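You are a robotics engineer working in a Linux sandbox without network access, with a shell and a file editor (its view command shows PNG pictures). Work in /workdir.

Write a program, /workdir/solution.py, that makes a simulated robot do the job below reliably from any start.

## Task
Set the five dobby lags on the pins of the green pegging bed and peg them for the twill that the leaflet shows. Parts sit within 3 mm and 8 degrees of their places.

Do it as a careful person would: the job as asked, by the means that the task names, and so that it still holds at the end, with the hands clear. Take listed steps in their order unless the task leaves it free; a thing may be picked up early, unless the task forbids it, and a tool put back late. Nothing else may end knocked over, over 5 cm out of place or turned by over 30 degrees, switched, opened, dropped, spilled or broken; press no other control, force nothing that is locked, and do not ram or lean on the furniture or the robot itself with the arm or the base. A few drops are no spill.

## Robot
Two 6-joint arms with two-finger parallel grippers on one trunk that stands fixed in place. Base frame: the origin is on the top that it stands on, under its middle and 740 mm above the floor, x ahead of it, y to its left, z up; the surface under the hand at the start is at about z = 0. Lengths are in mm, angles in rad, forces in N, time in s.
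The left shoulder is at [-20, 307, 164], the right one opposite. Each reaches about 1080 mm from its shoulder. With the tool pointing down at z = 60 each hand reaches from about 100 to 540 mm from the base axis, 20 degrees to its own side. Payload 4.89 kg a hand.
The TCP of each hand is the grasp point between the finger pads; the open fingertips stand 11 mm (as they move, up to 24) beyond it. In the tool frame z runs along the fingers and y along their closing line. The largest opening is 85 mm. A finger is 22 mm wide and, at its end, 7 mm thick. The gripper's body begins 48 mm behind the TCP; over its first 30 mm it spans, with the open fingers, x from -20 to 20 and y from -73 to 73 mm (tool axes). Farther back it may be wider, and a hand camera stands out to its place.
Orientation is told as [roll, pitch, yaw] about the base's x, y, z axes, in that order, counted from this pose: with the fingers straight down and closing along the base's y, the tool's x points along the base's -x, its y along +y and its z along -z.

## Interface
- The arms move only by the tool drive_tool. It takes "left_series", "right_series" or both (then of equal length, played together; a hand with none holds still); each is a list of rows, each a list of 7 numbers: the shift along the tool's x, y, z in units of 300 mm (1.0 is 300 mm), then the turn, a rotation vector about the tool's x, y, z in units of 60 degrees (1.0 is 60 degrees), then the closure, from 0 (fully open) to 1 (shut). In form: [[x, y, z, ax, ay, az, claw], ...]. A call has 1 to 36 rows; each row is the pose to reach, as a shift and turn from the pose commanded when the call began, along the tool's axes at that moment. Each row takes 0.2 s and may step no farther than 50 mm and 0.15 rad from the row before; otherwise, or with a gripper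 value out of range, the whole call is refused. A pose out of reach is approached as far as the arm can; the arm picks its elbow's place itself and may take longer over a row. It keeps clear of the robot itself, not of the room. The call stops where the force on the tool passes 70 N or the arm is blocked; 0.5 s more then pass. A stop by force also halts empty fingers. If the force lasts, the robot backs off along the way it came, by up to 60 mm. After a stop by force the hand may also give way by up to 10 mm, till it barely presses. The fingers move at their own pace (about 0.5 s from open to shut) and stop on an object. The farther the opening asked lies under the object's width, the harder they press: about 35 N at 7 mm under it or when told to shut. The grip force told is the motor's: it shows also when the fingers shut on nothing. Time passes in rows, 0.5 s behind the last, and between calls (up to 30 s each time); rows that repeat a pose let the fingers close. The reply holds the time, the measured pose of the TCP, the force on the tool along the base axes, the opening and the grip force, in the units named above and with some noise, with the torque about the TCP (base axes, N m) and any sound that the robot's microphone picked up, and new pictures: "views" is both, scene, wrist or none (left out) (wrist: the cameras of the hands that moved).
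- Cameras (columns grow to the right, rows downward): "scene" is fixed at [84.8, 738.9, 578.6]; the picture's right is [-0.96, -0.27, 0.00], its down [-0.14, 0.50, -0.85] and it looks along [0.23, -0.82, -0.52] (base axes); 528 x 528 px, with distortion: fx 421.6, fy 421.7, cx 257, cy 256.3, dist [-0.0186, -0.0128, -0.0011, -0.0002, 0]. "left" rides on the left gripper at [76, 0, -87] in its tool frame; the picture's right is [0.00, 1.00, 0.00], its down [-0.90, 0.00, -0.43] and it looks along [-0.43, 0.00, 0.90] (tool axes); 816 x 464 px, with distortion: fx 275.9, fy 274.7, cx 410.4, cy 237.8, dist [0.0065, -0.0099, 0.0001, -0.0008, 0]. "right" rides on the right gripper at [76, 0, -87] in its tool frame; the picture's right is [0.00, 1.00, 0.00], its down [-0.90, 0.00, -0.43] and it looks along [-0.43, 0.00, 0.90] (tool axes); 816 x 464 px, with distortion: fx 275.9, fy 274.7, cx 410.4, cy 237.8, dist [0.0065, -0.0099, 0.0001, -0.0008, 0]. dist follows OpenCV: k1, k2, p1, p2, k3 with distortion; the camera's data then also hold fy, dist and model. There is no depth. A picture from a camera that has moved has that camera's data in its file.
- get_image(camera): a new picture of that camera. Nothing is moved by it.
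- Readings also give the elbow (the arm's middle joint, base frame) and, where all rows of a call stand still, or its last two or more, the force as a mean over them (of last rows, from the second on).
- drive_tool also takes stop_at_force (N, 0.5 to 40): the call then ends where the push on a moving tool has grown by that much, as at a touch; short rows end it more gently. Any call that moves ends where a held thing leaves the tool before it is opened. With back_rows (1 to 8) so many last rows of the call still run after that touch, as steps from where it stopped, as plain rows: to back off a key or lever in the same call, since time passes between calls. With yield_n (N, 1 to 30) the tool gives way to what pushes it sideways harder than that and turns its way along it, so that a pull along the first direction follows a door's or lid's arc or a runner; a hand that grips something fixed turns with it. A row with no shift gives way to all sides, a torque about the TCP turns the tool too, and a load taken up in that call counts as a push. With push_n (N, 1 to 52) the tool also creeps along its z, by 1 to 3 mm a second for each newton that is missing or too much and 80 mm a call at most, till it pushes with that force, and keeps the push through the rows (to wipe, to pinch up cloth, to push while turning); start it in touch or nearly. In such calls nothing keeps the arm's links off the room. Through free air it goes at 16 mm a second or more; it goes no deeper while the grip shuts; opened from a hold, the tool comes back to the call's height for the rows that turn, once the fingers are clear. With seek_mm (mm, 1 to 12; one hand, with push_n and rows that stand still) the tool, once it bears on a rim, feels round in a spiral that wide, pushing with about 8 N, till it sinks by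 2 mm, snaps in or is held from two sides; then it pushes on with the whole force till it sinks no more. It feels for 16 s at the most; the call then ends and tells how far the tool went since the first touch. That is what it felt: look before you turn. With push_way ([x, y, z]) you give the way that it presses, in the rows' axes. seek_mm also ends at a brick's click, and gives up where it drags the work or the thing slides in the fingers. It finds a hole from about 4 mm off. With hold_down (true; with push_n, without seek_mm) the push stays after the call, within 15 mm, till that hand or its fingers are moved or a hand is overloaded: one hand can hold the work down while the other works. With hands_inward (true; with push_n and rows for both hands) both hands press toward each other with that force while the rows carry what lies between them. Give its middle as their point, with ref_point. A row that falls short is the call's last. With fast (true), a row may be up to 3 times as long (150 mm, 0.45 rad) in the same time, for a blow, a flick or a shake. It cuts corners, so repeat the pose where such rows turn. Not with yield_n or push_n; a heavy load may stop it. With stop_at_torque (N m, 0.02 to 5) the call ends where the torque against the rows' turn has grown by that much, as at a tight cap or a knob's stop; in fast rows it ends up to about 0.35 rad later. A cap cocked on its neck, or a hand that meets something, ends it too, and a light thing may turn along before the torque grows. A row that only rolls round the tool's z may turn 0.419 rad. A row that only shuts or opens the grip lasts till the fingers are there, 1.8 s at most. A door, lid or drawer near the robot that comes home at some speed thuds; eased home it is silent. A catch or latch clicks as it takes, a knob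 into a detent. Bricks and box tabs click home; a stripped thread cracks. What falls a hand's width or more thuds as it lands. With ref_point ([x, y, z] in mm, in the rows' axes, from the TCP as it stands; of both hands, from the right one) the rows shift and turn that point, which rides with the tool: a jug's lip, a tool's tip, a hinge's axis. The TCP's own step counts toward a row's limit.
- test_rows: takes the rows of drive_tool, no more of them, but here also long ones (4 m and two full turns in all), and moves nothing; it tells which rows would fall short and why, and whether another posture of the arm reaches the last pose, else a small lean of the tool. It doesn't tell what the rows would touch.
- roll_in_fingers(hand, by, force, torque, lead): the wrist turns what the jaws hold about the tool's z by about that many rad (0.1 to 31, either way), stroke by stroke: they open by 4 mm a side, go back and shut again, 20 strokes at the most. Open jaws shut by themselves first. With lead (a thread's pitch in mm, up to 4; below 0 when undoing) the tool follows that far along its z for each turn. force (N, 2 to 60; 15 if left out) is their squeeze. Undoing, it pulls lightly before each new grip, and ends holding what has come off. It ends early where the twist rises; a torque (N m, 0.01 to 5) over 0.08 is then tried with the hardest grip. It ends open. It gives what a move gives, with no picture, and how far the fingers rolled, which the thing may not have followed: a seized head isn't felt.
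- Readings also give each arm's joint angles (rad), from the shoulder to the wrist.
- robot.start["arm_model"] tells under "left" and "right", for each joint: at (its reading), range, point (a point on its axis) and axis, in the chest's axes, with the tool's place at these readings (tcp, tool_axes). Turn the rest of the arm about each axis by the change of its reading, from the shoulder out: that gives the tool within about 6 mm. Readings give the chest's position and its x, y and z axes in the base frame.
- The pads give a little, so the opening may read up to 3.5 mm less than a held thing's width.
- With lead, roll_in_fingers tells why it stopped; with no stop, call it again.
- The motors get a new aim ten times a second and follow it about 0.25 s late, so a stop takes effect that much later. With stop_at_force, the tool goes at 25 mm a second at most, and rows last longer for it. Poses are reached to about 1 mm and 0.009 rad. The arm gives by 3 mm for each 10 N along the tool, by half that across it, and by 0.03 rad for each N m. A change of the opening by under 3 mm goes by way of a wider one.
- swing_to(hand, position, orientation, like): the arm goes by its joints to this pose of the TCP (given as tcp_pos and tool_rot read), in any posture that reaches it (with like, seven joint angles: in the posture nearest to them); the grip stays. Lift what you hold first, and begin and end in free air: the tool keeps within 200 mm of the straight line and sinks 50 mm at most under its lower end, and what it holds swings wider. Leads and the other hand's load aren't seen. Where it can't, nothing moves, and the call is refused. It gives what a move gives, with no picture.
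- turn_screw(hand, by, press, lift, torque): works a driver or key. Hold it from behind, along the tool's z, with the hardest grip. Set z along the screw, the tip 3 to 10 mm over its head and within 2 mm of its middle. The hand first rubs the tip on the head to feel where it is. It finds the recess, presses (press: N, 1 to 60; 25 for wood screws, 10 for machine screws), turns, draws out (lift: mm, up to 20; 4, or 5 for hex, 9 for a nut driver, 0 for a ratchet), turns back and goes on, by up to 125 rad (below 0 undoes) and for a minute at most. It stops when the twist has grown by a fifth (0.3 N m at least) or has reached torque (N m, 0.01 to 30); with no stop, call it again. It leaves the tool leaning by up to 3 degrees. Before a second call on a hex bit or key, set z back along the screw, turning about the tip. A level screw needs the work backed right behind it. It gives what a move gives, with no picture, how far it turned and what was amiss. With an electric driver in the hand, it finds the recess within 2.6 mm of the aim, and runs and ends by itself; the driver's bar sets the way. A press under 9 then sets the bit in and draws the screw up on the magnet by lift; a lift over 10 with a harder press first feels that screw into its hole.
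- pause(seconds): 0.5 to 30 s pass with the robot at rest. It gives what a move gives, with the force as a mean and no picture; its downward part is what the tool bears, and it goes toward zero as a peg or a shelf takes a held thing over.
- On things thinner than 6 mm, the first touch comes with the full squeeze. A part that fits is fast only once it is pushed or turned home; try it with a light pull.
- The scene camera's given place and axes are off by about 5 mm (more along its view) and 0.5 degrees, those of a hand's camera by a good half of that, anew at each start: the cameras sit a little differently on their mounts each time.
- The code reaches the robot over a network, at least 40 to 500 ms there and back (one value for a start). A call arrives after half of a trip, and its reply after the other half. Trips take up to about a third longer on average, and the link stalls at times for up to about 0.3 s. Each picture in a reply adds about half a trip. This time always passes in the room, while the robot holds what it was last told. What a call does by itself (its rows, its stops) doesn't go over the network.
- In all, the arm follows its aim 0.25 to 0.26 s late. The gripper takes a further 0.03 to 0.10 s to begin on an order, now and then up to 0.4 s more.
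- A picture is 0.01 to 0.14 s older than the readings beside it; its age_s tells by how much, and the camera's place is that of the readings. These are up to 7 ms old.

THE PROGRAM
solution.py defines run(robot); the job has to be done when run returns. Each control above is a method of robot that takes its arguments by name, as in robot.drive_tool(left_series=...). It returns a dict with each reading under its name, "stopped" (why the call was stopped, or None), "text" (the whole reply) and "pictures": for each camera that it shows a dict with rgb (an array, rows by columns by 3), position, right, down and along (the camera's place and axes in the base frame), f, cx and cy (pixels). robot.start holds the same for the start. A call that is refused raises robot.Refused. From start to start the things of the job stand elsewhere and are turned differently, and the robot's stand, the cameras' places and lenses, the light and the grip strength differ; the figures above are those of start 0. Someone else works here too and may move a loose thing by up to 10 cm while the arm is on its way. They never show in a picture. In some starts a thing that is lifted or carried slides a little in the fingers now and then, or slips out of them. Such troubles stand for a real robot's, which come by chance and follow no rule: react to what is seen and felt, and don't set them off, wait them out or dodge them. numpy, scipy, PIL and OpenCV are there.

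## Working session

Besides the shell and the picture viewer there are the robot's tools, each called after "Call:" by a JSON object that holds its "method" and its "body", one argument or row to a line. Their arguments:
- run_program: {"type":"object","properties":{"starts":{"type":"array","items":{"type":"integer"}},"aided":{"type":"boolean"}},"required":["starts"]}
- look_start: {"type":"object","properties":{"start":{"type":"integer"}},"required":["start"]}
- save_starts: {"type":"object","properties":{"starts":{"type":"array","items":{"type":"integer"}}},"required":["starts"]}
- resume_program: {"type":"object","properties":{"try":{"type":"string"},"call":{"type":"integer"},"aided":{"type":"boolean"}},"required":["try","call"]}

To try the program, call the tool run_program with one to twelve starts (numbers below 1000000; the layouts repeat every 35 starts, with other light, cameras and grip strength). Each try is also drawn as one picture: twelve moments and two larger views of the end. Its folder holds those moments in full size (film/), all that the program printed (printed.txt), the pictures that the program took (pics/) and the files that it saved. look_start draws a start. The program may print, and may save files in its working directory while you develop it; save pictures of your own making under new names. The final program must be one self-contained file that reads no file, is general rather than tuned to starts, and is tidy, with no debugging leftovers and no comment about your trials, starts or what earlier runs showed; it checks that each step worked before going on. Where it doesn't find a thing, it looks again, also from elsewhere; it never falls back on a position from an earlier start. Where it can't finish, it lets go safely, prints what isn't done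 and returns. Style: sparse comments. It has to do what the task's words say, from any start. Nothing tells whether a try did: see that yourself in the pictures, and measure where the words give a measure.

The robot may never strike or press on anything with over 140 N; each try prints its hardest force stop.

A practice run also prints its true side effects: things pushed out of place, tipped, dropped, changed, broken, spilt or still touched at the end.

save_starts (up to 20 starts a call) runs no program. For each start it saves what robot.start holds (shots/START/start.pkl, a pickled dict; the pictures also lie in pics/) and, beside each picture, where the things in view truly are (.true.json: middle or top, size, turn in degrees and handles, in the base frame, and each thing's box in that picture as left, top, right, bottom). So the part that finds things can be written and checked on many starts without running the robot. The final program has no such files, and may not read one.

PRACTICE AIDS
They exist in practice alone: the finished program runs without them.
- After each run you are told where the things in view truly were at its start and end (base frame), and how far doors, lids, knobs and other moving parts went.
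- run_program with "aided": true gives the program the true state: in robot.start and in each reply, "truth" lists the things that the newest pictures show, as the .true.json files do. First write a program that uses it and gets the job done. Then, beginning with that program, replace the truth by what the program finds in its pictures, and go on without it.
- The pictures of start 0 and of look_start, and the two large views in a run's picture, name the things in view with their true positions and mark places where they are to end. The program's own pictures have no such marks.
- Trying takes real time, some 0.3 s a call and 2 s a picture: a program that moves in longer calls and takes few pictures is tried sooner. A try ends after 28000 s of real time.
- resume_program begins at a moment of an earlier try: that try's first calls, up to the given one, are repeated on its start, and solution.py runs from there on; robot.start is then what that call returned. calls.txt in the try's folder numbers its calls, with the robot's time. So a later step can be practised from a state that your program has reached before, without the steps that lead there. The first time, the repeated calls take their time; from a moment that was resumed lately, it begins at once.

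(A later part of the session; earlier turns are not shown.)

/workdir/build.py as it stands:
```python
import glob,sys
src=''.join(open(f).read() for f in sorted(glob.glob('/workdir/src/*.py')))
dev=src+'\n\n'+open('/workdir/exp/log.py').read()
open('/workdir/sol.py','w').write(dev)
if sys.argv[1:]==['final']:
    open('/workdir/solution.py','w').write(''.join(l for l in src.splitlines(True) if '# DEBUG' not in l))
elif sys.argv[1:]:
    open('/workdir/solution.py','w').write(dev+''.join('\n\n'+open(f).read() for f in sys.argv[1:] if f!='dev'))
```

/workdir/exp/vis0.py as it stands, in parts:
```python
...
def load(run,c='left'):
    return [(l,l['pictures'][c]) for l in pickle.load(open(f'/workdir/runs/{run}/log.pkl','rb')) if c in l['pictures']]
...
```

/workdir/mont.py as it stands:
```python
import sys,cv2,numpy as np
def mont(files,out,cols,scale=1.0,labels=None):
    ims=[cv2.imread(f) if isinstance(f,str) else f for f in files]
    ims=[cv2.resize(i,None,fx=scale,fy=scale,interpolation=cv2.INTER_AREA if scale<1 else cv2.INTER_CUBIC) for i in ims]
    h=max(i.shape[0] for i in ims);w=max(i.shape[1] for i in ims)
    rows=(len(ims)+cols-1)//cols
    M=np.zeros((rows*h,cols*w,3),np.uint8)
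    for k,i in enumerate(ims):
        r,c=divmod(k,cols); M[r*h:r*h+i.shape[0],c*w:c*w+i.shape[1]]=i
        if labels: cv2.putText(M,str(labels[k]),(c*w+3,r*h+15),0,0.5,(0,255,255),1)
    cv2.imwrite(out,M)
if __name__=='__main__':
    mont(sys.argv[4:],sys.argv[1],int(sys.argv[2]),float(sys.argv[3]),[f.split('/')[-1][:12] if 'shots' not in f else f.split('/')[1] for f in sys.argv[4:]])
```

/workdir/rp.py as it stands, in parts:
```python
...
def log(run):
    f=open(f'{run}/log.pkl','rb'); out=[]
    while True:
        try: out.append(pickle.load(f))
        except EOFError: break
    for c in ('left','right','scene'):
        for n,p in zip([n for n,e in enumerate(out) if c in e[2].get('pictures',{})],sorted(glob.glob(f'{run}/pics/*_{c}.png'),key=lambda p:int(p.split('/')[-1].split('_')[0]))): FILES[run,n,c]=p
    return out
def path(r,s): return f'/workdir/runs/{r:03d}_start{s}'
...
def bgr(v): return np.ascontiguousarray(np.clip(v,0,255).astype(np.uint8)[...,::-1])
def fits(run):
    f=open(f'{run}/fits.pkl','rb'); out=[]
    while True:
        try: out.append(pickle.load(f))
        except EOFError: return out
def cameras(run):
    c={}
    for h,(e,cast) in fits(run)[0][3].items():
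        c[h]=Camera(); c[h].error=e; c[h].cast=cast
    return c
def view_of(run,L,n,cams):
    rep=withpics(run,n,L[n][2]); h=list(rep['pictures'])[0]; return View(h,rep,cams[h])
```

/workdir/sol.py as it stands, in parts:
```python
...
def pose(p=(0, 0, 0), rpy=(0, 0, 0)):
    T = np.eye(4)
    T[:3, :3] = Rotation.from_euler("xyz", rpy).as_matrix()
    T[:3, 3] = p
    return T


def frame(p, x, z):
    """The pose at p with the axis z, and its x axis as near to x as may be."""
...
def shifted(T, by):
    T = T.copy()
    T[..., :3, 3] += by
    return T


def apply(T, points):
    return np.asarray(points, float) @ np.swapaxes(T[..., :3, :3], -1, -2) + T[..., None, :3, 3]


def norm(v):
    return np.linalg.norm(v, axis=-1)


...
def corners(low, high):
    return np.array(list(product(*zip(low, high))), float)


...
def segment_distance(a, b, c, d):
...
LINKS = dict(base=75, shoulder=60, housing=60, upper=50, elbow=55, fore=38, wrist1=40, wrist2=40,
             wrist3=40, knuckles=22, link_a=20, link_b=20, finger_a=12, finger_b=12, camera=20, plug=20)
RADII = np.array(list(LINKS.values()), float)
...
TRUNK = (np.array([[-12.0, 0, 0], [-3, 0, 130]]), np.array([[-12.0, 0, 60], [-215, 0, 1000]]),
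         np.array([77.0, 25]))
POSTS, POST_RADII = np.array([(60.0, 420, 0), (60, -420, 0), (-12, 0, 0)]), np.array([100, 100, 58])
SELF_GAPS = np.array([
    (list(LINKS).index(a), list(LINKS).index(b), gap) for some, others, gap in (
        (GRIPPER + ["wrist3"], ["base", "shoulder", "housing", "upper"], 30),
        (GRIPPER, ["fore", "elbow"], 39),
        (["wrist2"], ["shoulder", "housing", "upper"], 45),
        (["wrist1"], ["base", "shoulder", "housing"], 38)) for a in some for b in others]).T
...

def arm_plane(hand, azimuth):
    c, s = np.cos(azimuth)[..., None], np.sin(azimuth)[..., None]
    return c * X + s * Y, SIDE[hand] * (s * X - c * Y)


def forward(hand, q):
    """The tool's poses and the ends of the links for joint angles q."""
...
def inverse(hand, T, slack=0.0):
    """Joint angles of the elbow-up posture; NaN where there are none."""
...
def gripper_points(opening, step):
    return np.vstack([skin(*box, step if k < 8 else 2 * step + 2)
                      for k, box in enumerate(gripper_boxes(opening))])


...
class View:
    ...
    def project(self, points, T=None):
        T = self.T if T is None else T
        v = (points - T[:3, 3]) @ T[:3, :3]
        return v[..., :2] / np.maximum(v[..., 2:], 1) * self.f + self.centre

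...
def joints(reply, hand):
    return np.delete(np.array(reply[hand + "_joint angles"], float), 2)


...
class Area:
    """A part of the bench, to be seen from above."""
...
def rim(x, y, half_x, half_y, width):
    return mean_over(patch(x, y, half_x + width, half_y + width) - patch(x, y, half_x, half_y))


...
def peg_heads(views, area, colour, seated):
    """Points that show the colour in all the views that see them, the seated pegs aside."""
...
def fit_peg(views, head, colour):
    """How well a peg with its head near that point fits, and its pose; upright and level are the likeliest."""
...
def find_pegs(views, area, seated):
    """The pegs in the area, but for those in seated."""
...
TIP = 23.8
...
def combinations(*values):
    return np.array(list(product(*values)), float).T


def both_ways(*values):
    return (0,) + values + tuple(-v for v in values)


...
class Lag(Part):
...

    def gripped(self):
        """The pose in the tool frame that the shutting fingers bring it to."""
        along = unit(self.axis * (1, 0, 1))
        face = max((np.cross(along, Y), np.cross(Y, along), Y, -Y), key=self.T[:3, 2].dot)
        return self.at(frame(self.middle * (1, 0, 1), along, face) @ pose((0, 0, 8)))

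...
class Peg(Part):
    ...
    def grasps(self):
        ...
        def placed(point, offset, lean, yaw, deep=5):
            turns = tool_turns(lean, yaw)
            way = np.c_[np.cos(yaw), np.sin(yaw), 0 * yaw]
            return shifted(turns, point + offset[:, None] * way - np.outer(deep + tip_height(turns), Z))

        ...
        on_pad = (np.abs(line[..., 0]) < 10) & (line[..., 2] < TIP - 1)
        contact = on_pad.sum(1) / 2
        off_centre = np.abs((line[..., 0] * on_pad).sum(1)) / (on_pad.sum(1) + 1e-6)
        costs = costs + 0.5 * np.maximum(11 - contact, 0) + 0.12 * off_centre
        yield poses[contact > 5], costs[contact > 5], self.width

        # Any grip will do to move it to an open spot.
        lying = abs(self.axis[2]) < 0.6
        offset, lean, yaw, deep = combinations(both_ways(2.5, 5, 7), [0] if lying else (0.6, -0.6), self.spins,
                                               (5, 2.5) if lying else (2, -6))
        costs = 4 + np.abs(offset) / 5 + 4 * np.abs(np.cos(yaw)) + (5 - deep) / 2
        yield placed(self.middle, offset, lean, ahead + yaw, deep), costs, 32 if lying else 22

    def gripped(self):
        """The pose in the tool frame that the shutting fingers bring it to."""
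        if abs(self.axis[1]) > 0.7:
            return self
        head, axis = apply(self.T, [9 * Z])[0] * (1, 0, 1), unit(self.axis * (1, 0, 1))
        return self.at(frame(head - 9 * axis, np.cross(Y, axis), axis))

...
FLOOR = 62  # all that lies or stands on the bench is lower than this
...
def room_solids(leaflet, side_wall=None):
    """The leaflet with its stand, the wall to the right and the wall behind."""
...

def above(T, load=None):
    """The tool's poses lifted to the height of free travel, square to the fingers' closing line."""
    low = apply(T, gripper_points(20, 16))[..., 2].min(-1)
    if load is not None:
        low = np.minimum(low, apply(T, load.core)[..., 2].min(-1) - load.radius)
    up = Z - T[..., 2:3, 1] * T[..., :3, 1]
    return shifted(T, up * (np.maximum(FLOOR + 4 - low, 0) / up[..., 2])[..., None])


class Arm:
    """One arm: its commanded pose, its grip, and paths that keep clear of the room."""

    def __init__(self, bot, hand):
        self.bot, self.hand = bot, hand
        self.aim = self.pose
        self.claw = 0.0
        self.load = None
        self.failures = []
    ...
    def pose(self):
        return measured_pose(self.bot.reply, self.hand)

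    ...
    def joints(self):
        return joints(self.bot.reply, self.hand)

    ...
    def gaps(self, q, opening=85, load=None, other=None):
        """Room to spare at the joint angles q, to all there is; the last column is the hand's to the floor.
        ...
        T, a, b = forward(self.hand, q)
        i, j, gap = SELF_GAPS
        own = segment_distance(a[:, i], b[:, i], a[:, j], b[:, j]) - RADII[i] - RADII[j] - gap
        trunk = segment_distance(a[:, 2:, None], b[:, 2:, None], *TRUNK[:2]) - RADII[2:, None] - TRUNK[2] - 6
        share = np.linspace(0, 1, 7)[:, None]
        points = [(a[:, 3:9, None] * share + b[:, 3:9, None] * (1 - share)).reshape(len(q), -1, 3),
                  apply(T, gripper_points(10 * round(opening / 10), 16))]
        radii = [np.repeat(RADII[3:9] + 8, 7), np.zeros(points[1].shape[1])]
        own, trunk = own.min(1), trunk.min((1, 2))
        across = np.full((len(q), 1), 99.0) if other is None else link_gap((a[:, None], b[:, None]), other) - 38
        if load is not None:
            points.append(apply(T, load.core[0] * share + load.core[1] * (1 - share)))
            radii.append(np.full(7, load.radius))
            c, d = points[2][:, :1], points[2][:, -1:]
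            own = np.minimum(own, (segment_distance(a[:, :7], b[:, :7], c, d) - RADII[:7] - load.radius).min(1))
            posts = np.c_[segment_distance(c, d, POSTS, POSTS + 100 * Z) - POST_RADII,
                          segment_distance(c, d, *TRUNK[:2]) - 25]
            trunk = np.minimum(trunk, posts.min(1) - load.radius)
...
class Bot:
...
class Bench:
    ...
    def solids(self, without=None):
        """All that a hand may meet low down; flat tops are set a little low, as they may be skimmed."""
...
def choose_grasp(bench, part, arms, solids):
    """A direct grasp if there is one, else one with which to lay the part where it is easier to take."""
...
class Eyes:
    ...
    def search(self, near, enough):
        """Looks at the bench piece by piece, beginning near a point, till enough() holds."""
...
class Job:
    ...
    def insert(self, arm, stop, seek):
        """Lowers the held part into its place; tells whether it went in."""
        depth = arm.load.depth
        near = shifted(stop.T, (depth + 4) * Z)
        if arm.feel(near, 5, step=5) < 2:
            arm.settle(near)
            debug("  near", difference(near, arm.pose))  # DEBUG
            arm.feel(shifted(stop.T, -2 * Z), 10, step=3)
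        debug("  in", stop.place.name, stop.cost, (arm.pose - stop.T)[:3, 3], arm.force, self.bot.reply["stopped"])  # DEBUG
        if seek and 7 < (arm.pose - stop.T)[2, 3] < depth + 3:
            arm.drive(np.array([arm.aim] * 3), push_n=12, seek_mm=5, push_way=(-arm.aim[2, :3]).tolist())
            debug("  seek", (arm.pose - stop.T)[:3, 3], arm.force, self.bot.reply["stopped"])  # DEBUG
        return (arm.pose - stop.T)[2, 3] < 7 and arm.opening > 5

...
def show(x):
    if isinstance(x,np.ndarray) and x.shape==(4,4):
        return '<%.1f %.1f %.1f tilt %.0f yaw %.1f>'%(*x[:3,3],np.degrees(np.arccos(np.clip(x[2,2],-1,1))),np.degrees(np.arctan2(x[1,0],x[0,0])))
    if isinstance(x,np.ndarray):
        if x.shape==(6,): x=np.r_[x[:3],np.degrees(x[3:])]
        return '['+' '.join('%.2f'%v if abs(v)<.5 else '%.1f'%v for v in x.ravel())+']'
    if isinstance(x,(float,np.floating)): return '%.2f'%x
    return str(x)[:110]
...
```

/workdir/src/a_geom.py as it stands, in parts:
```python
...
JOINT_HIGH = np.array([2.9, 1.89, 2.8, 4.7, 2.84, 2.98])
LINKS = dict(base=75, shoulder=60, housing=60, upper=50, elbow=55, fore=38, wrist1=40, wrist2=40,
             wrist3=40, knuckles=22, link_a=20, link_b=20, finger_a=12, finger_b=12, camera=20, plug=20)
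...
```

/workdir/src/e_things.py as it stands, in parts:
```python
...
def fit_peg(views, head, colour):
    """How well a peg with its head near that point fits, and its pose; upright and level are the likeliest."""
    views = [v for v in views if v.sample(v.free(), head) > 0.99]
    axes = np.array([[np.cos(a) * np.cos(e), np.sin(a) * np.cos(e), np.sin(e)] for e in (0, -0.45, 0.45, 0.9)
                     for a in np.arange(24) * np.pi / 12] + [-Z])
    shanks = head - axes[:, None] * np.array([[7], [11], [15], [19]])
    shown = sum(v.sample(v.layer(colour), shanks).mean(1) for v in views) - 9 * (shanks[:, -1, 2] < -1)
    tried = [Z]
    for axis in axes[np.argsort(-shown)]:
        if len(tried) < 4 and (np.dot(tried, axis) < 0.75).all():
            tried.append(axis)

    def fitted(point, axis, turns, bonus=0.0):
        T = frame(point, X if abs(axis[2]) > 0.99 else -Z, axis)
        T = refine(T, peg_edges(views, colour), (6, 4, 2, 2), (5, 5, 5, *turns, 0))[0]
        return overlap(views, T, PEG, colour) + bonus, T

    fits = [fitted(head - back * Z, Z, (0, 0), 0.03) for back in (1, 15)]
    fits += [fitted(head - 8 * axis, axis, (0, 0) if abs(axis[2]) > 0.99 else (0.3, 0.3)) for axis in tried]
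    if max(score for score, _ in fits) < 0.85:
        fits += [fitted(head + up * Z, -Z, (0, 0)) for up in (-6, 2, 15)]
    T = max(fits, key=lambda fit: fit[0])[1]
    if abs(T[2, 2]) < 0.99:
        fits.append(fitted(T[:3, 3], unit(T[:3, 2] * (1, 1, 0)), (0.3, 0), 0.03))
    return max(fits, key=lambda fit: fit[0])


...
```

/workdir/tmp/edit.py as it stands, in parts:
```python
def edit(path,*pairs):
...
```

```bash
cd /workdir && awk '$1>=268 && $1<=280' runs/019_start193/debug.txt | cut -c1-170; cat > tmp/v1.py <<'EOF'
import sys; sys.path.insert(0,'.')
from rp import *
run=path(int(sys.argv[1]),int(sys.argv[2])); L=log(run); cams=cameras(run)
c=np.array(eval(sys.argv[3]),float); ims=[]
for n in map(int,sys.argv[4:]):
    if not L[n][2].get('pictures'): continue
    v=view_of(run,L,n,cams); p=v.project(c).astype(int); im=cv2.copyMakeBorder(bgr(v.raw),60,60,60,60,cv2.BORDER_CONSTANT)
    if (p<0).any() or (p>v.size).any(): continue
    im=cv2.resize(im[p[1]:p[1]+120,p[0]:p[0]+120],None,fx=3.5,fy=3.5,interpolation=cv2.INTER_CUBIC); cv2.putText(im,str(n),(5,20),0,.6,(255,255,255)); ims.append(im)
while len(ims)%3: ims.append(ims[0]*0)
cv2.imwrite('tmp/o.png',np.vstack([np.hstack(ims[i:i+3]) for i in range(0,len(ims),3)]))
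EOF
python3 - <<'EOF'
import sys; sys.path.insert(0,'/workdir')
from rp import *
L=log(path(19,193))
for n in range(268,281):
    r=L[n][2]; print(n,list(r.get('pictures',{})),r['right_tcp_pos'],r['right_opening'],[(t['centre'],t['tilt'],t['yaw']) for t in r.get('truth',[]) if 'blue' in t['name'] and norm(np.array(t['centre'])-(377,-300,11))<50])
EOF
```

```text
268   in the blue peg in hole 3 of lag 3 0.32 [0.8 -0.17 0.17] [-0.9 -0.40 4.1] None
271   check the blue peg in hole 3 of lag 3 TRUE [0.32 0.9 0.5] tilt 0
271   sits [-0.08 0.5 0.47] 0.90
273 inspect blue <377.4 -296.1 10.6 tilt 67 yaw -104.8> 0.74
273 take right 4.54 20.50 12.50 <374.5 -304.9 34.4 tilt 163 yaw -108.1> the blue peg in hole 3 of lag 2
274   hover 0.80 [-0.31 -0.41 -0.8]
276   down 0.72 [0.10 -0.9 0.8] [0.6 -0.04 -1.0 -0.14 -0.17 0.10]
277   shut 12.50 [-0.10 -0.6 1.0]
278   slide 0.00 0.00
278   load 12.50 [-0.00 0.00 -0.00] TRUE [-1.0 0.09 0.6] tilt 111
280   slide 0.00 0.00
280   load 12.50 [0.00 -0.00 0.00] TRUE [-0.31 0.17 0.8] tilt 175
280   bed 0.96 [0.34 0.10 0.00 0.00 0.00 0.02]
268 [] [387.1, -84.6, 59.6] 12.6 [([377.0, -300.0, 11.0], 112, -169.0)]
269 [] [387.1, -84.6, 59.7] 12.6 [([377.0, -300.0, 11.0], 112, -169.0)]
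270 [] [387.1, -84.6, 59.6] 17.4 [([377.0, -300.0, 11.0], 112, -169.0)]
271 ['right'] [386.8, -84.7, 89.8] 17.4 [([377.0, -300.0, 11.0], 112, -169.0)]
272 ['right'] [373.5, -225.6, 91.6] 17.4 [([377.0, -300.0, 11.0], 112, -169.0)]
273 ['right'] [439.1, -338.7, 91.5] 17.4 [([377.0, -300.0, 11.0], 112, -169.0)]
274 ['right'] [375.1, -304.3, 91.0] 20.7 [([377.0, -300.0, 11.0], 112, -169.0)]
275 [] [374.1, -304.9, 91.1] 20.7 [([377.0, -300.0, 11.0], 112, -169.0)]
276 [] [374.3, -305.8, 35.1] 20.3 [([377.0, -300.0, 11.0], 111, -170.0)]
277 [] [374.3, -305.8, 35.3] 12.5 [([376.0, -299.0, 11.0], 111, -174.0)]
278 ['right'] [374.0, -305.6, 100.4] 12.5 []
279 [] [357.7, -143.0, 98.8] 12.5 []
280 ['right'] [354.5, -97.5, 99.8] 12.5 []
```

```bash
cd /workdir && python3 tmp/v1.py 19 193 "(377,-300,11)" 272 273 274
```

```text
(no output)
```

View /workdir/tmp/o.png

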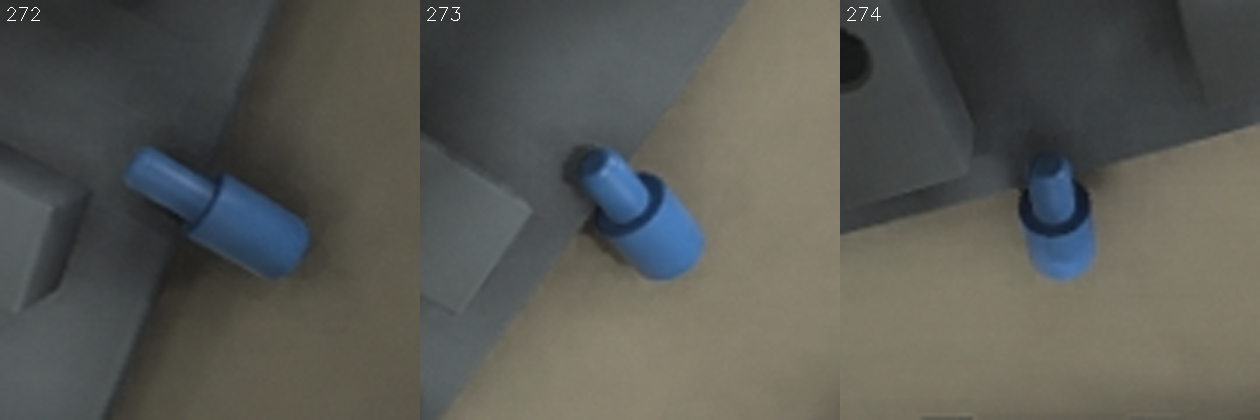

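```bash
cd /workdir && python3 build.py && cat > tmp/r20.py <<'EOF'
import sys; sys.path.insert(0,'.')
from rp import *
run=path(19,193); L=log(run); cams=cameras(run); W=pickle.load(open(run+'/world.pkl','rb'))
views=[view_of(run,L,n,cams) for n in (272,273)]
area=Area(W['leaflet'],(330,-350),(420,-250))
for h in peg_heads(views,area,'blue',[]):
    s,T=fit_peg(views,h,'blue'); print(h.round(1),s,show(T),T[:3,2].round(2))
print([show(p.T) for p in find_pegs(views,area,[])])
EOF
python3 tmp/r20.py; cat tmp/r5.py
```

```text
[ 372.9 -304.8   18. ] 0.74305725 <377.4 -296.1 10.6 tilt 67 yaw -104.8> [-0.29 -0.88  0.39]
['<377.4 -296.1 10.6 tilt 67 yaw -104.8>']
import sys,re,time; sys.path.insert(0,'/workdir')
from rp import *
np.set_printoptions(suppress=True,linewidth=200,precision=1)
def lines(run):
    import os
    return open(run+('/debug.txt' if os.path.exists(run+'/debug.txt') else '/printed.txt')).read().split('\n')
def pegerr(T,t):
    c=apply(T,[(0,0,2.5)])[0]; return np.r_[c-t['centre'],np.degrees(np.arccos(np.clip(T[2,2],-1,1)))-t['tilt']].round(1)
if __name__=='__main__':
  E=[];t0=time.time()
  for run in sys.argv[1:]:
    L=log(run); cams=cameras(run); pics=[n for n,e in enumerate(L) if e[2].get('pictures')]
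    for l in lines(run):
        m=re.match(r'(\d+) inspect (blue|red) <(\S+) (\S+) (\S+) tilt (\S+)',l)
        if not m: continue
        n=int(m[1]); ns=[k for k in pics if k<=n][-2:]; V=[view_of(run,L,k,cams) for k in ns]; p=np.array([m[3],m[4],m[5]],float)
        tr={(t['name'],tuple(t['centre'])):t for k in ns for t in L[k][2].get('truth',[]) if 'dobby peg' in t['name']}.values()
        P=find_pegs(V,Area(None,p[:2]-75,p[:2]+75),[])
        for q in P:
            c=[t for t in tr if q.colour in t['name']]
            e=min((pegerr(q.T,t) for t in c),key=lambda e:norm(e[:3])) if c else np.full(4,99)
            tgt=norm(q.T[:2,3]-p[:2])<8
            if tgt and norm(e[:3])<15: E.append(e)
            if norm(e[:3])>1.8 or abs(e[3])>6: print(run[-10:],n,'target' if tgt else '',q.colour,show(q.T),e,'%.2f'%q.cover(V))
        if not any(norm(q.T[:2,3]-p[:2])<8 for q in P): print('MISSED',run,n)
  E=np.array(E); print(len(E),E.mean(0),E.std(0),np.abs(E).max(0),time.time()-t0)
```

```bash
cd /workdir && cat tmp/edit.py && python3 - <<'EOF'
import sys; sys.path.insert(0,'tmp')
from edit import edit
edit('src/e_things.py',
('''    T = max(fits, key=lambda fit: fit[0])[1]
    if abs(T[2, 2]) < 0.99:
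''','''    score, T = max(fits, key=lambda fit: fit[0])
    if abs(T[2, 2]) < 0.99 and score < 0.87:
        middle, axis = apply(T, [3 * Z])[0], T[:3, 2]
        for other in (-axis, axis * (-1, -1, 1), axis * (1, 1, -1)):
            fits.append(fitted(middle - 3 * other, other, (0.3, 0.3)))
    T = max(fits, key=lambda fit: fit[0])[1]
    if abs(T[2, 2]) < 0.99:
'''))
EOF
python3 build.py && python3 tmp/r20.py && python3 tmp/r5.py runs/019_start19[0-8] 2>&1 | tail -40
```

```text
def edit(path,*pairs):
    s=open(path).read()
    for a,b in pairs:
        if isinstance(a,tuple):
            i=s.index(a[0]); j=s.index(a[1],i) if a[1] else len(s); s=s[:i]+b+s[j:]
        else:
            assert s.count(a)==1,(path,a,s.count(a)); s=s.replace(a,b)
    open(path,'w').write(s)
[ 372.9 -304.8   18. ] 0.9158282 <375.9 -301.9 11.8 tilt 113 yaw -108.1> [ 0.2   0.9  -0.39]
['<375.9 -301.9 11.8 tilt 113 yaw -108.1>']
9_start190 148  blue <269.0 -402.1 13.2 tilt 0 yaw 0.0> [  40.  -114.1   -0.3    0. ] 0.87
9_start190 269 target blue <268.9 -402.0 13.2 tilt 0 yaw 0.0> [  -1.1 -223.     9.7  -90. ] 0.90
9_start190 285  blue <548.5 -327.8 13.0 tilt 0 yaw 0.0> [ 59.5 -28.8  -0.5   0. ] 0.87
9_start190 300 target blue <548.6 -328.1 13.3 tilt 0 yaw 0.0> [ 278.6 -149.1    9.8  -90. ] 0.88
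9_start192 119  blue <149.2 -178.6 12.2 tilt 0 yaw 0.0> [-49.8  -6.6  -1.3   0. ] 0.80
9_start192 183  blue <148.8 -178.2 12.2 tilt 0 yaw 0.0> [-50.2  -6.2  -1.3   0. ] 0.84
9_start192 196 target blue <149.0 -178.7 12.5 tilt 0 yaw 0.0> [ -3.  172.3  -1.    0. ] 0.85
9_start192 274 target blue <249.1 -363.3 15.4 tilt 90 yaw 0.0> [-104.5 -326.3  -19.6   90. ] 0.84
9_start192 289 target blue <391.8 300.1 15.5 tilt 90 yaw 0.0> [ -6.9 226.3 -19.5  90. ] 0.93
9_start193 195  blue <163.2 -342.4 12.9 tilt 0 yaw 0.0> [-63.8 -11.4  -0.6   0. ] 0.89
9_start193 195 target blue <162.0 -295.5 13.1 tilt 0 yaw 0.0> [-65.   35.5  -0.4   0. ] 0.88
9_start193 212  blue <163.2 -342.6 13.0 tilt 0 yaw 0.0> [-63.8 -11.6  -0.5   0. ] 0.88
9_start193 228 target blue <163.0 -342.7 12.9 tilt 0 yaw 0.0> [-214.   -42.7    4.4 -112. ] 0.86
9_start193 302  blue <383.7 -112.8 31.7 tilt 0 yaw 0.0> [ -3.3 -27.8  -0.8   0. ] 0.79
9_start195 181 target blue <479.8 -385.2 22.2 tilt 0 yaw 0.0> [-51.2  31.8   8.7   0. ] 0.89
9_start195 324 target blue <258.0 -201.6 12.1 tilt 112 yaw -71.1> [ -42.8 -113.4  -23.8  111.7] 0.92
9_start195 338 target blue <488.7 -48.8 6.0 tilt 90 yaw 0.0> [188.7  39.7 -29.   90. ] 0.83
9_start196 147  blue <197.8 -320.3 12.8 tilt 0 yaw 0.0> [ 33.8 -35.3   9.3 -90. ] 0.82
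9_start196 192  blue <469.7 -161.7 13.2 tilt 0 yaw 0.0> [54.7  8.3 -0.3  0. ] 0.89
9_start196 222 target blue <469.7 -161.5 13.2 tilt 0 yaw 0.0> [  46.7 -106.5  -19.3    0. ] 0.87
9_start196 239 target blue <197.6 -320.5 12.8 tilt 0 yaw 0.0> [ 33.6 -35.5   9.3 -90. ] 0.86
9_start197 36 target blue <301.0 -114.7 15.0 tilt 130 yaw 61.1> [ 95.1  27.6  -2.6 129.7] 0.92
9_start197 311 target blue <351.1 -439.2 5.8 tilt 90 yaw 0.0> [ -41.7 -404.7  -29.2   90. ] 0.91
9_start197 330 target blue <494.5 -507.9 5.8 tilt 90 yaw 0.0> [  59.4 -472.6  -29.2   90. ] 0.91
9_start198 112 target blue <265.5 -269.2 21.5 tilt 0 yaw 0.0> [-43.5 -43.2   8.    0. ] 0.91
9_start198 313 target blue <149.9 -352.9 6.1 tilt 90 yaw 0.0> [-2.  -0.6  0.1  0. ] 0.79
81 [-0.2  0.2 -0.4 -0. ] [0.5 0.3 0.4 0.1] [2.  1.1 1.3 1. ] 37.30427837371826
```

```bash
cd /workdir && cat > tmp/k2.py <<'EOF'
import sys,pickle,re; sys.path.insert(0,'.')
from sol import *
out=pickle.load(open('runs/020_start198/keepout.pkl','rb'))
class R: start=pickle.load(open('tmp/bench.pkl','rb'))[19][3]
bot=Bot(R); bot.room=[]
def cyl(P,c,R,lo,hi):
    d=np.stack([norm(P[...,:2]-c)-R,np.maximum(lo-P[...,2],P[...,2]-hi)],-1)
    return (norm(np.maximum(d,0))+np.minimum(d.max(-1),0)).min()
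last=None; line=''
for hand,c,a,opening,lean,yaw,z,rs,poses,text,oq in out:
    if hand!='right' or a not in (0.0,): continue
    m=re.search(r'rows? ([\d, ]+) \(row (\d+): ([^;]*); short by ([\d.]+) mm and ([\d.]+)',text)
    key=(hand,c,a,opening,lean,yaw)
    if key!=last: print(line); line=f'{c} o{opening} l{lean} y{yaw}: '; last=key
    if not m or int(m[2])<=2: continue
    k=int(m[2]); way=np.array([np.cos(a),np.sin(a),0]); T=shifted(poses[k-1],way*float(m[4]))
    P=apply(T,gripper_points(opening,4)); q=inverse(hand,T[None],0.1)
    g=bot.arms[hand].gaps(q,opening)[0] if not np.isnan(q).any() else [np.nan]*2
    line+=f" | z{z} r{rs[k-1]+float(m[4]):.0f} foot {cyl(P,c,99 if c[0]>0 else 57,30,68):.0f} own {g[0]:.0f} trunk {g[1]:.0f}"
print(line)
EOF
python3 tmp/k2.py
```

```text
(60, -420) o20 l0 y0: 
(60, -420) o20 l0.3 y0:  | z1 r157 foot 53 own -14 trunk 117 | z30 r148 foot 40 own -24 trunk 68 | z66 r145 foot 37 own -15 trunk 44
(60, -420) o20 l0.55 y0:  | z1 r106 foot 8 own -25 trunk 153 | z30 r114 foot 7 own -16 trunk 129 | z66 r110 foot 8 own -12 trunk 94
(60, -420) o20 l0.79 y0:  | z1 r94 foot 2 own 0 trunk 192 | z30 r112 foot 8 own 19 trunk 188 | z66 r104 foot 7 own 8 trunk 181
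(60, -420) o20 l1.05 y0:  | z1 r87 foot 2 own -0 trunk 185 | z30 r110 foot 7 own 21 trunk 182 | z66 r102 foot 6 own 13 trunk 183
(60, -420) o20 l0.6 y0.7:  | z1 r109 foot 0 own -19 trunk 160 | z30 r119 foot 4 own -10 trunk 160 | z66 r113 foot 5 own -15 trunk 154
(60, -420) o20 l0.6 y-0.7:  | z1 r147 foot 35 own -11 trunk 241 | z30 r147 foot 31 own -9 trunk 205 | z66 r129 foot 16 own -12 trunk 145
(60, -420) o20 l0 y1.57:  | z66 r190 foot 67 own -16 trunk -16
(60, -420) o20 l0 y-1.57: 
(60, -420) o50 l0 y0: 
(60, -420) o50 l0.3 y0:  | z1 r157 foot 53 own -14 trunk 117 | z30 r148 foot 43 own -24 trunk 68 | z66 r146 foot 42 own -14 trunk 45
(60, -420) o50 l0.55 y0:  | z1 r106 foot 10 own -25 trunk 153 | z30 r110 foot 8 own -20 trunk 122 | z66 r113 foot 15 own -9 trunk 98
(60, -420) o50 l0.79 y0:  | z1 r90 foot 2 own -4 trunk 193 | z30 r106 foot 7 own 13 trunk 190 | z66 r96 foot 7 own -0 trunk 172
(60, -420) o50 l1.05 y0:  | z1 r84 foot 2 own -3 trunk 186 | z30 r103 foot 6 own 14 trunk 183 | z66 r95 foot 6 own 7 trunk 184
(60, -420) o50 l0.6 y0.7:  | z1 r109 foot -2 own -19 trunk 160 | z30 r121 foot -1 own -8 trunk 160 | z66 r108 foot 1 own -20 trunk 153
(60, -420) o50 l0.6 y-0.7:  | z1 r147 foot 28 own -11 trunk 241 | z30 r147 foot 25 own -9 trunk 205 | z66 r129 foot 13 own -12 trunk 145
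(60, -420) o50 l0 y1.57:  | z66 r191 foot 55 own -15 trunk -14
(60, -420) o50 l0 y-1.57: 
(-12, 0) o20 l0 y0:  | z1 r121 foot 35 own 96 trunk -27 | z30 r113 foot 39 own 96 trunk -24 | z66 r104 foot 37 own 97 trunk -24
(-12, 0) o20 l0.3 y0:  | z1 r74 foot 14 own 120 trunk -25 | z30 r75 foot 9 own 120 trunk -17 | z66 r59 foot 2 own 121 trunk -24
(-12, 0) o20 l0.55 y0:  | z1 r64 foot 9 own 134 trunk -5 | z30 r74 foot 10 own 133 trunk 3 | z66 r53 foot 1 own 135 trunk -9
(-12, 0) o20 l0.79 y0:  | z1 r60 foot 8 own 145 trunk -5 | z30 r73 foot 11 own 144 trunk 6 | z66 r51 foot 0 own 146 trunk -8
(-12, 0) o20 l1.05 y0:  | z1 r55 foot 6 own 149 trunk -6 | z30 r70 foot 10 own 148 trunk 7 | z66 r49 foot -1 own 150 trunk -8
(-12, 0) o20 l0.6 y0.7:  | z1 r73 foot 8 own 115 trunk -27 | z30 r83 foot 10 own 115 trunk -19 | z66 r62 foot -0 own 116 trunk -28
(-12, 0) o20 l0.6 y-0.7:  | z1 r73 foot 8 own 51 trunk -27 | z30 r83 foot 10 own 63 trunk -19 | z66 r62 foot -0 own 70 trunk -28
(-12, 0) o20 l0 y1.57:  | z1 r109 foot 8 own 75 trunk -51 | z30 r93 foot 2 own 77 trunk -51 | z66 r82 foot 6 own 78 trunk -52
(-12, 0) o20 l0 y-1.57:  | z1 r109 foot 8 own 85 trunk -51 | z30 r93 foot 2 own 86 trunk -51 | z66 r82 foot 6 own 86 trunk -52
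(-12, 0) o50 l0 y0:  | z1 r121 foot 35 own 96 trunk -27 | z30 r114 foot 41 own 96 trunk -23 | z66 r104 foot 40 own 97 trunk -24
(-12, 0) o50 l0.3 y0:  | z1 r74 foot 15 own 120 trunk -25 | z30 r69 foot 8 own 120 trunk -23 | z66 r59 foot 7 own 121 trunk -24
(-12, 0) o50 l0.55 y0:  | z1 r58 foot 7 own 135 trunk -10 | z30 r67 foot 9 own 134 trunk -3 | z66 r41 foot 1 own 136 trunk -18
(-12, 0) o50 l0.79 y0:  | z1 r54 foot 7 own 145 trunk -10 | z30 r64 foot 9 own 145 trunk -2 | z66 r38 foot 1 own 147 trunk -17
(-12, 0) o50 l1.05 y0:  | z1 r50 foot 6 own 150 trunk -10 | z30 r60 foot 7 own 149 trunk -2 | z66 r36 foot -0 own 151 trunk -17
(-12, 0) o50 l0.6 y0.7:  | z1 r77 foot 6 own 115 trunk -24 | z30 r88 foot 9 own 114 trunk -15 | z66 r65 foot 3 own 116 trunk -26
(-12, 0) o50 l0.6 y-0.7:  | z1 r77 foot 6 own 53 trunk -24 | z30 r88 foot 9 own 65 trunk -15 | z66 r65 foot 3 own 71 trunk -26
(-12, 0) o50 l0 y1.57:  | z1 r116 foot 0 own 75 trunk -44 | z30 r104 foot 4 own 76 trunk -43 | z66 r84 foot 2 own 77 trunk -50
(-12, 0) o50 l0 y-1.57:  | z1 r116 foot 0 own 85 trunk -44 | z30 r104 foot 4 own 85 trunk -43 | z66 r84 foot 2 own 86 trunk -50
```

```bash
cd /workdir && python3 - <<'EOF'
import sys; sys.path.insert(0,'tmp')
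from edit import edit
edit('src/a_geom.py',
('''def arm_plane(hand, azimuth):''','''def gap_to_feet(points):
    """The distance of points from the rims that stand out round the arms' bases and the trunk."""
    out = norm(points[..., None, :2] - POSTS[:, :2]) - POST_RADII
    off = np.abs(points[..., 2:] - 50) - 17
    return (np.hypot(np.maximum(out, 0), np.maximum(off, 0)) + np.minimum(np.maximum(out, off), 0)).min(-1)


def arm_plane(hand, azimuth):'''),
('np.array([100, 100, 58])','np.array([99, 99, 59])'))
edit('src/m_motion.py',
(('def above(T, load=None):','class Arm:'),'''def above(T, load=None):
    """The tool's poses lifted to the height of free travel: upward, or backward from under a foot's rim."""
    points = apply(T, gripper_points(20, 16))
    low = points[..., 2].min(-1)
    if load is not None:
        low = np.minimum(low, apply(T, load.core)[..., 2].min(-1) - load.radius)
    tips = apply(T, corners((-11, -25, TIP), (11, 25, TIP))) * (1, 1, 0) + 50 * Z
    under = (gap_to_feet(tips).min(-1) < 12) & (T[..., 2, 2] < -0.4)
    up = np.where(under[..., None], -T[..., :3, 2], Z - T[..., 2:3, 1] * T[..., :3, 1])
    return shifted(T, up * (np.maximum(FLOOR + 4 - low, 0) / up[..., 2])[..., None])


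'''),
('''        own, trunk = own.min(1), trunk.min((1, 2))
''','''        own, trunk = own.min(1), np.minimum(trunk.min((1, 2)), gap_to_feet(points[1]).min(1) - 8)
'''))
edit('src/f_parts.py',
(('        offset, lean, yaw, deep = combinations(both_ways(2.5, 5, 7), [0] if','    def gripped(self):\n        """The pose in the tool frame that the shutting fingers bring it to."""\n        if abs(self.axis[1])'),
'''        offset, lean, yaw, deep = combinations(both_ways(2.5, 5, 7), both_ways(0.6, 0.8) if lying else (0.6, -0.6),
                                               self.spins, (5, 2.5) if lying else (2, -6))
        corner = lying * np.sign(lean)
        costs = 4 + np.abs(offset) / 5 + 4 * np.abs(np.cos(yaw)) + (5 - deep) / 2 + np.abs(corner) * (2 + offset ** 2 / 5)
        yield placed(self.middle, offset - 6 * corner, lean, ahead + yaw, deep), costs, 32 if lying else 22

'''))
edit('src/p_job.py',
('''        return (arm.pose - stop.T)[2, 3] < 7 and arm.opening > 5''','''        return norm((arm.pose - stop.T)[:3, 3]) < 8 and arm.opening > 5'''))
EOF
python3 build.py; cat > tmp/t30.py <<'EOF'
import sys,time,pickle; sys.path.insert(0,'.')
from sol import *
np.set_printoptions(suppress=True,linewidth=200)
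B=pickle.load(open('tmp/bench.pkl','rb'))
def lean(T): return int(np.degrees(np.arccos(min(1,-T[2,2]))))*(1 if T[2,0]>=0 else -1)
b,L,wall,reply=B[12]
class R: start=reply
bot=Bot(R); bot.room=room_solids(L,wall); arms=list(bot.arms.values())
b.loose=[]; b.rack=None
for p in b.places[:5]: p.filled=True
c=np.array(eval(sys.argv[1]))
for a in eval(sys.argv[2]):
  for r in eval(sys.argv[3]):
    out=[]
    for turn in ('up',0,0.8,1.57,2.4,3.14):
        w=np.array([np.cos(a),np.sin(a),0]); p=np.r_[c,0]+r*w
        if turn=='up': T=pose(p+13*Z)
        else:
            ax=np.array([np.cos(a+turn),np.sin(a+turn),0]); T=frame(p+6.25*Z-2.5*ax,-Z,ax)
        part=Peg('blue',T); t=time.time()
        g=choose_grasp(b,part,arms,b.solids())
        out.append('NONE' if g is None else f"{g.arm.hand[0]} {'D' if g.place else 'A'} w{g.width:.0f} c{g.cost:.1f} l{lean(g.T)} {'S' if norm((above(g.T)-g.T)[:2,3])>1 else ''}")
        out[-1]+=f' {time.time()-t:.0f}s'
    print(a,r,' | '.join(out),flush=True)
EOF
(timeout 560 python3 tmp/t30.py "(60,-420)" "[0.7,-0.4]" "[95,103,111,125,145]" > tmp/a.txt &) ; timeout 560 python3 tmp/t30.py "(-12,0)" "[0,-0.8]" "[55,65,75,90]"; sleep 20; cat tmp/a.txt
```

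```text
0 55 NONE 8s | NONE 15s | NONE 15s | NONE 13s | NONE 13s | NONE 18s
0 65 l A w22 c11.4 l34 S 10s | l D w12 c4.6 l45 S 11s | NONE 14s | l A w32 c19.1 l45 S 11s | NONE 11s | l A w32 c23.1 l45 S 15s
0 75 l D w12 c4.1 l-17  2s | l D w12 c2.8 l45  3s | l A w32 c9.9 l45 S 9s | l A w32 c6.9 l45 S 4s | l A w32 c10.3 l45 S 9s | l A w12 c4.7 l49 S 9s
0 90 l D w12 c2.4 l-17  1s | l D w12 c2.8 l45  3s | l D w12 c7.1 l49  12s | l A w32 c6.7 l34  4s | l A w32 c8.8 l45  7s | l A w12 c2.3 l34  12s
-0.8 55 NONE 6s | NONE 13s | NONE 15s | NONE 13s | NONE 10s | NONE 11s
-0.8 65 l A w22 c10.5 l34 S 6s | l D w12 c5.1 l49 S 9s | NONE 14s | l A w32 c19.2 l45 S 12s | NONE 11s | l A w32 c23.2 l45 S 13s
-0.8 75 r D w12 c4.4 l-17  3s | l D w12 c2.9 l45  4s | l A w32 c10.0 l45 S 11s | l A w32 c7.0 l45 S 9s | l A w32 c10.4 l45 S 8s | l A w12 c4.8 l45 S 11s
-0.8 90 r D w12 c2.5 l-17  1s | l D w12 c2.9 l45  4s | r D w12 c7.2 l49  12s | l A w32 c6.8 l34  5s | l A w32 c8.9 l45  6s | l A w12 c2.4 l34 S 11s
0.7 95 NONE 5s | r D w12 c5.7 l49 S 6s | NONE 9s | NONE 10s | NONE 10s | NONE 10s
0.7 103 NONE 5s | r D w12 c2.7 l45 S 6s | r A w32 c11.8 l45 S 8s | r A w32 c7.9 l45 S 6s | r A w32 c12.0 l45 S 9s | r A w32 c11.9 l45 S 7s
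0.7 111 r A w22 c9.8 l-34 S 4s | r D w12 c2.7 l45 S 5s | r A w32 c9.3 l45 S 6s | r A w32 c6.7 l45 S 3s | r A w32 c9.6 l45 S 6s | r A w12 c3.5 l45 S 8s
0.7 125 r D w12 c3.8 l-34 S 2s | r D w12 c2.7 l45  4s | r D w12 c4.5 l40 S 8s | r A w32 c6.7 l45  3s | r A w12 c6.2 l49 S 5s | r A w12 c2.7 l45 S 7s
0.7 145 l D w12 c3.2 l-17  1s | r D w12 c2.7 l45  5s | r D w12 c2.9 l45  4s | r A w32 c6.7 l34  5s | r A w12 c2.7 l45  4s | r A w12 c2.3 l34  10s
-0.4 95 NONE 4s | r D w12 c5.8 l-34 S 4s | NONE 9s | NONE 7s | NONE 7s | NONE 7s
-0.4 103 NONE 4s | r D w12 c2.7 l45 S 6s | r A w32 c11.8 l45 S 7s | r A w32 c7.9 l45 S 6s | r A w32 c12.0 l45 S 6s | r A w32 c11.9 l45 S 7s
-0.4 111 r A w22 c10.5 l-34 S 4s | r D w12 c2.7 l45 S 5s | r A w32 c9.6 l45 S 8s | r A w32 c6.7 l45 S 6s | r A w32 c9.5 l45 S 6s | r A w12 c3.5 l45 S 8s
-0.4 125 r D w12 c3.8 l-34 S 2s | r D w12 c2.7 l45  5s | r D w12 c4.4 l40 S 8s | r A w32 c6.7 l45  6s | r A w12 c7.7 l-34 S 6s | r A w12 c2.7 l45 S 10s
-0.4 145 r D w12 c3.6 l34  1s | r D w12 c2.7 l45  3s | r D w12 c2.7 l45  3s | r A w32 c6.7 l34  5s | r A w12 c4.4 l40  8s | r A w12 c2.7 l45  10s
```

```bash
cd /workdir && cat > tmp/k3.py <<'EOF'
import sys; sys.path.insert(0,'.')
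from rp import *
L=log(path(int(sys.argv[1]),int(sys.argv[2])))
names=list(LINKS)
for n in map(int,sys.argv[3:]):
    r=L[n][2]; h=[k[:-7] for k in L[n][1] if 'series' in k][0]; q=joints(r,h)[None]
    T,a,b=forward(h,q); i,j,gap=SELF_GAPS
    own=(segment_distance(a[:,i],b[:,i],a[:,j],b[:,j])-RADII[i]-RADII[j]-gap)[0]
    tr=(segment_distance(a[:, 2:, None], b[:, 2:, None], *TRUNK[:2]) - RADII[2:, None] - TRUNK[2] - 6)[0]
    k=np.argsort(own)[:3]
    print(n,h,r[h+'_tcp_pos'],r[h+'_opening'],q.round(2),[(names[i[m]],names[j[m]],round(own[m])) for m in k],'trunk',names[2+tr.min(1).argmin()],tr.min().round(),'short' in r['text'])
EOF
python3 tmp/k3.py 19 198 443 444 445 446 447 448 449 452 453 454; python3 tmp/k3.py 19 200 117 118
```

```text
443 right [-5.8, -556.1, 224.5] 30.1 [[-2.54 -0.85  2.35  1.33  1.82  2.19]] [('finger_a', 'housing', 6), ('finger_a', 'upper', 22), ('link_a', 'housing', 28)] trunk housing 331.0 False
444 right [174.8, -453.0, 303.6] 30.1 [[-1.34 -1.01  2.14  0.98  1.7   1.6 ]] [('finger_a', 'upper', 40), ('finger_a', 'housing', 43), ('finger_a', 'shoulder', 62)] trunk elbow 7.0 True
445 right [176.0, -453.2, 304.5] 30.1 [[-1.32 -1.    2.14  0.99  1.7   1.6 ]] [('finger_a', 'upper', 41), ('finger_a', 'housing', 44), ('finger_a', 'shoulder', 62)] trunk elbow 5.0 True
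446 right [176.0, -453.2, 304.5] 30.1 [[-1.32 -1.    2.14  0.99  1.7   1.6 ]] [('finger_a', 'upper', 41), ('finger_a', 'housing', 44), ('finger_a', 'shoulder', 62)] trunk elbow 5.0 True
447 right [176.0, -453.2, 304.5] 30.1 [[-1.32 -1.    2.14  0.99  1.7   1.6 ]] [('finger_a', 'upper', 41), ('finger_a', 'housing', 44), ('finger_a', 'shoulder', 62)] trunk elbow 5.0 True
448 left [495.5, 596.1, 379.6] 20.9 [[-0.68 -0.1   1.58  1.48  1.57 -0.3 ]] [('camera', 'fore', 80), ('knuckles', 'fore', 110), ('link_b', 'fore', 112)] trunk housing 216.0 False
449 right [176.0, -453.2, 304.5] 30.1 [[-1.32 -1.    2.14  0.99  1.7   1.6 ]] [('finger_a', 'upper', 41), ('finger_a', 'housing', 44), ('finger_a', 'shoulder', 62)] trunk elbow 5.0 True
452 right [176.0, -453.2, 304.5] 30.1 [[-1.32 -1.    2.14  0.99  1.7   1.6 ]] [('finger_a', 'upper', 41), ('finger_a', 'housing', 44), ('finger_a', 'shoulder', 62)] trunk elbow 5.0 True
453 right [239.8, -367.4, 308.5] 30.1 [[-0.41 -0.83  2.13  1.22  1.63  0.59]] [('knuckles', 'fore', 84), ('link_a', 'fore', 85), ('finger_a', 'housing', 86)] trunk elbow 96.0 False
454 right [168.7, -206.2, 229.9] 30.1 [[ 0.52 -0.76  2.33  1.57  1.58 -0.41]] [('camera', 'fore', 74), ('finger_b', 'housing', 91), ('camera', 'housing', 98)] trunk housing 161.0 False
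117 right [59.5, 268.4, 30.5] 23.9 [[ 1.32  0.59  1.78  2.62  1.42 -0.49]] [('camera', 'fore', 88), ('knuckles', 'fore', 131), ('link_a', 'fore', 132)] trunk wrist2 46.0 False
118 right [17.8, 225.6, 31.6] 23.9 [[ 1.38  0.52  1.91  2.69  1.44 -0.44]] [('camera', 'fore', 88), ('knuckles', 'fore', 127), ('link_a', 'fore', 129)] trunk wrist2 -10.0 True
```

```bash
cd /workdir && sed -i 's/upper=50, elbow=55/upper=50, elbow=65/' src/a_geom.py && python3 build.py dev && cp -r src tmp/src_v21
```

```text
(no output)
```

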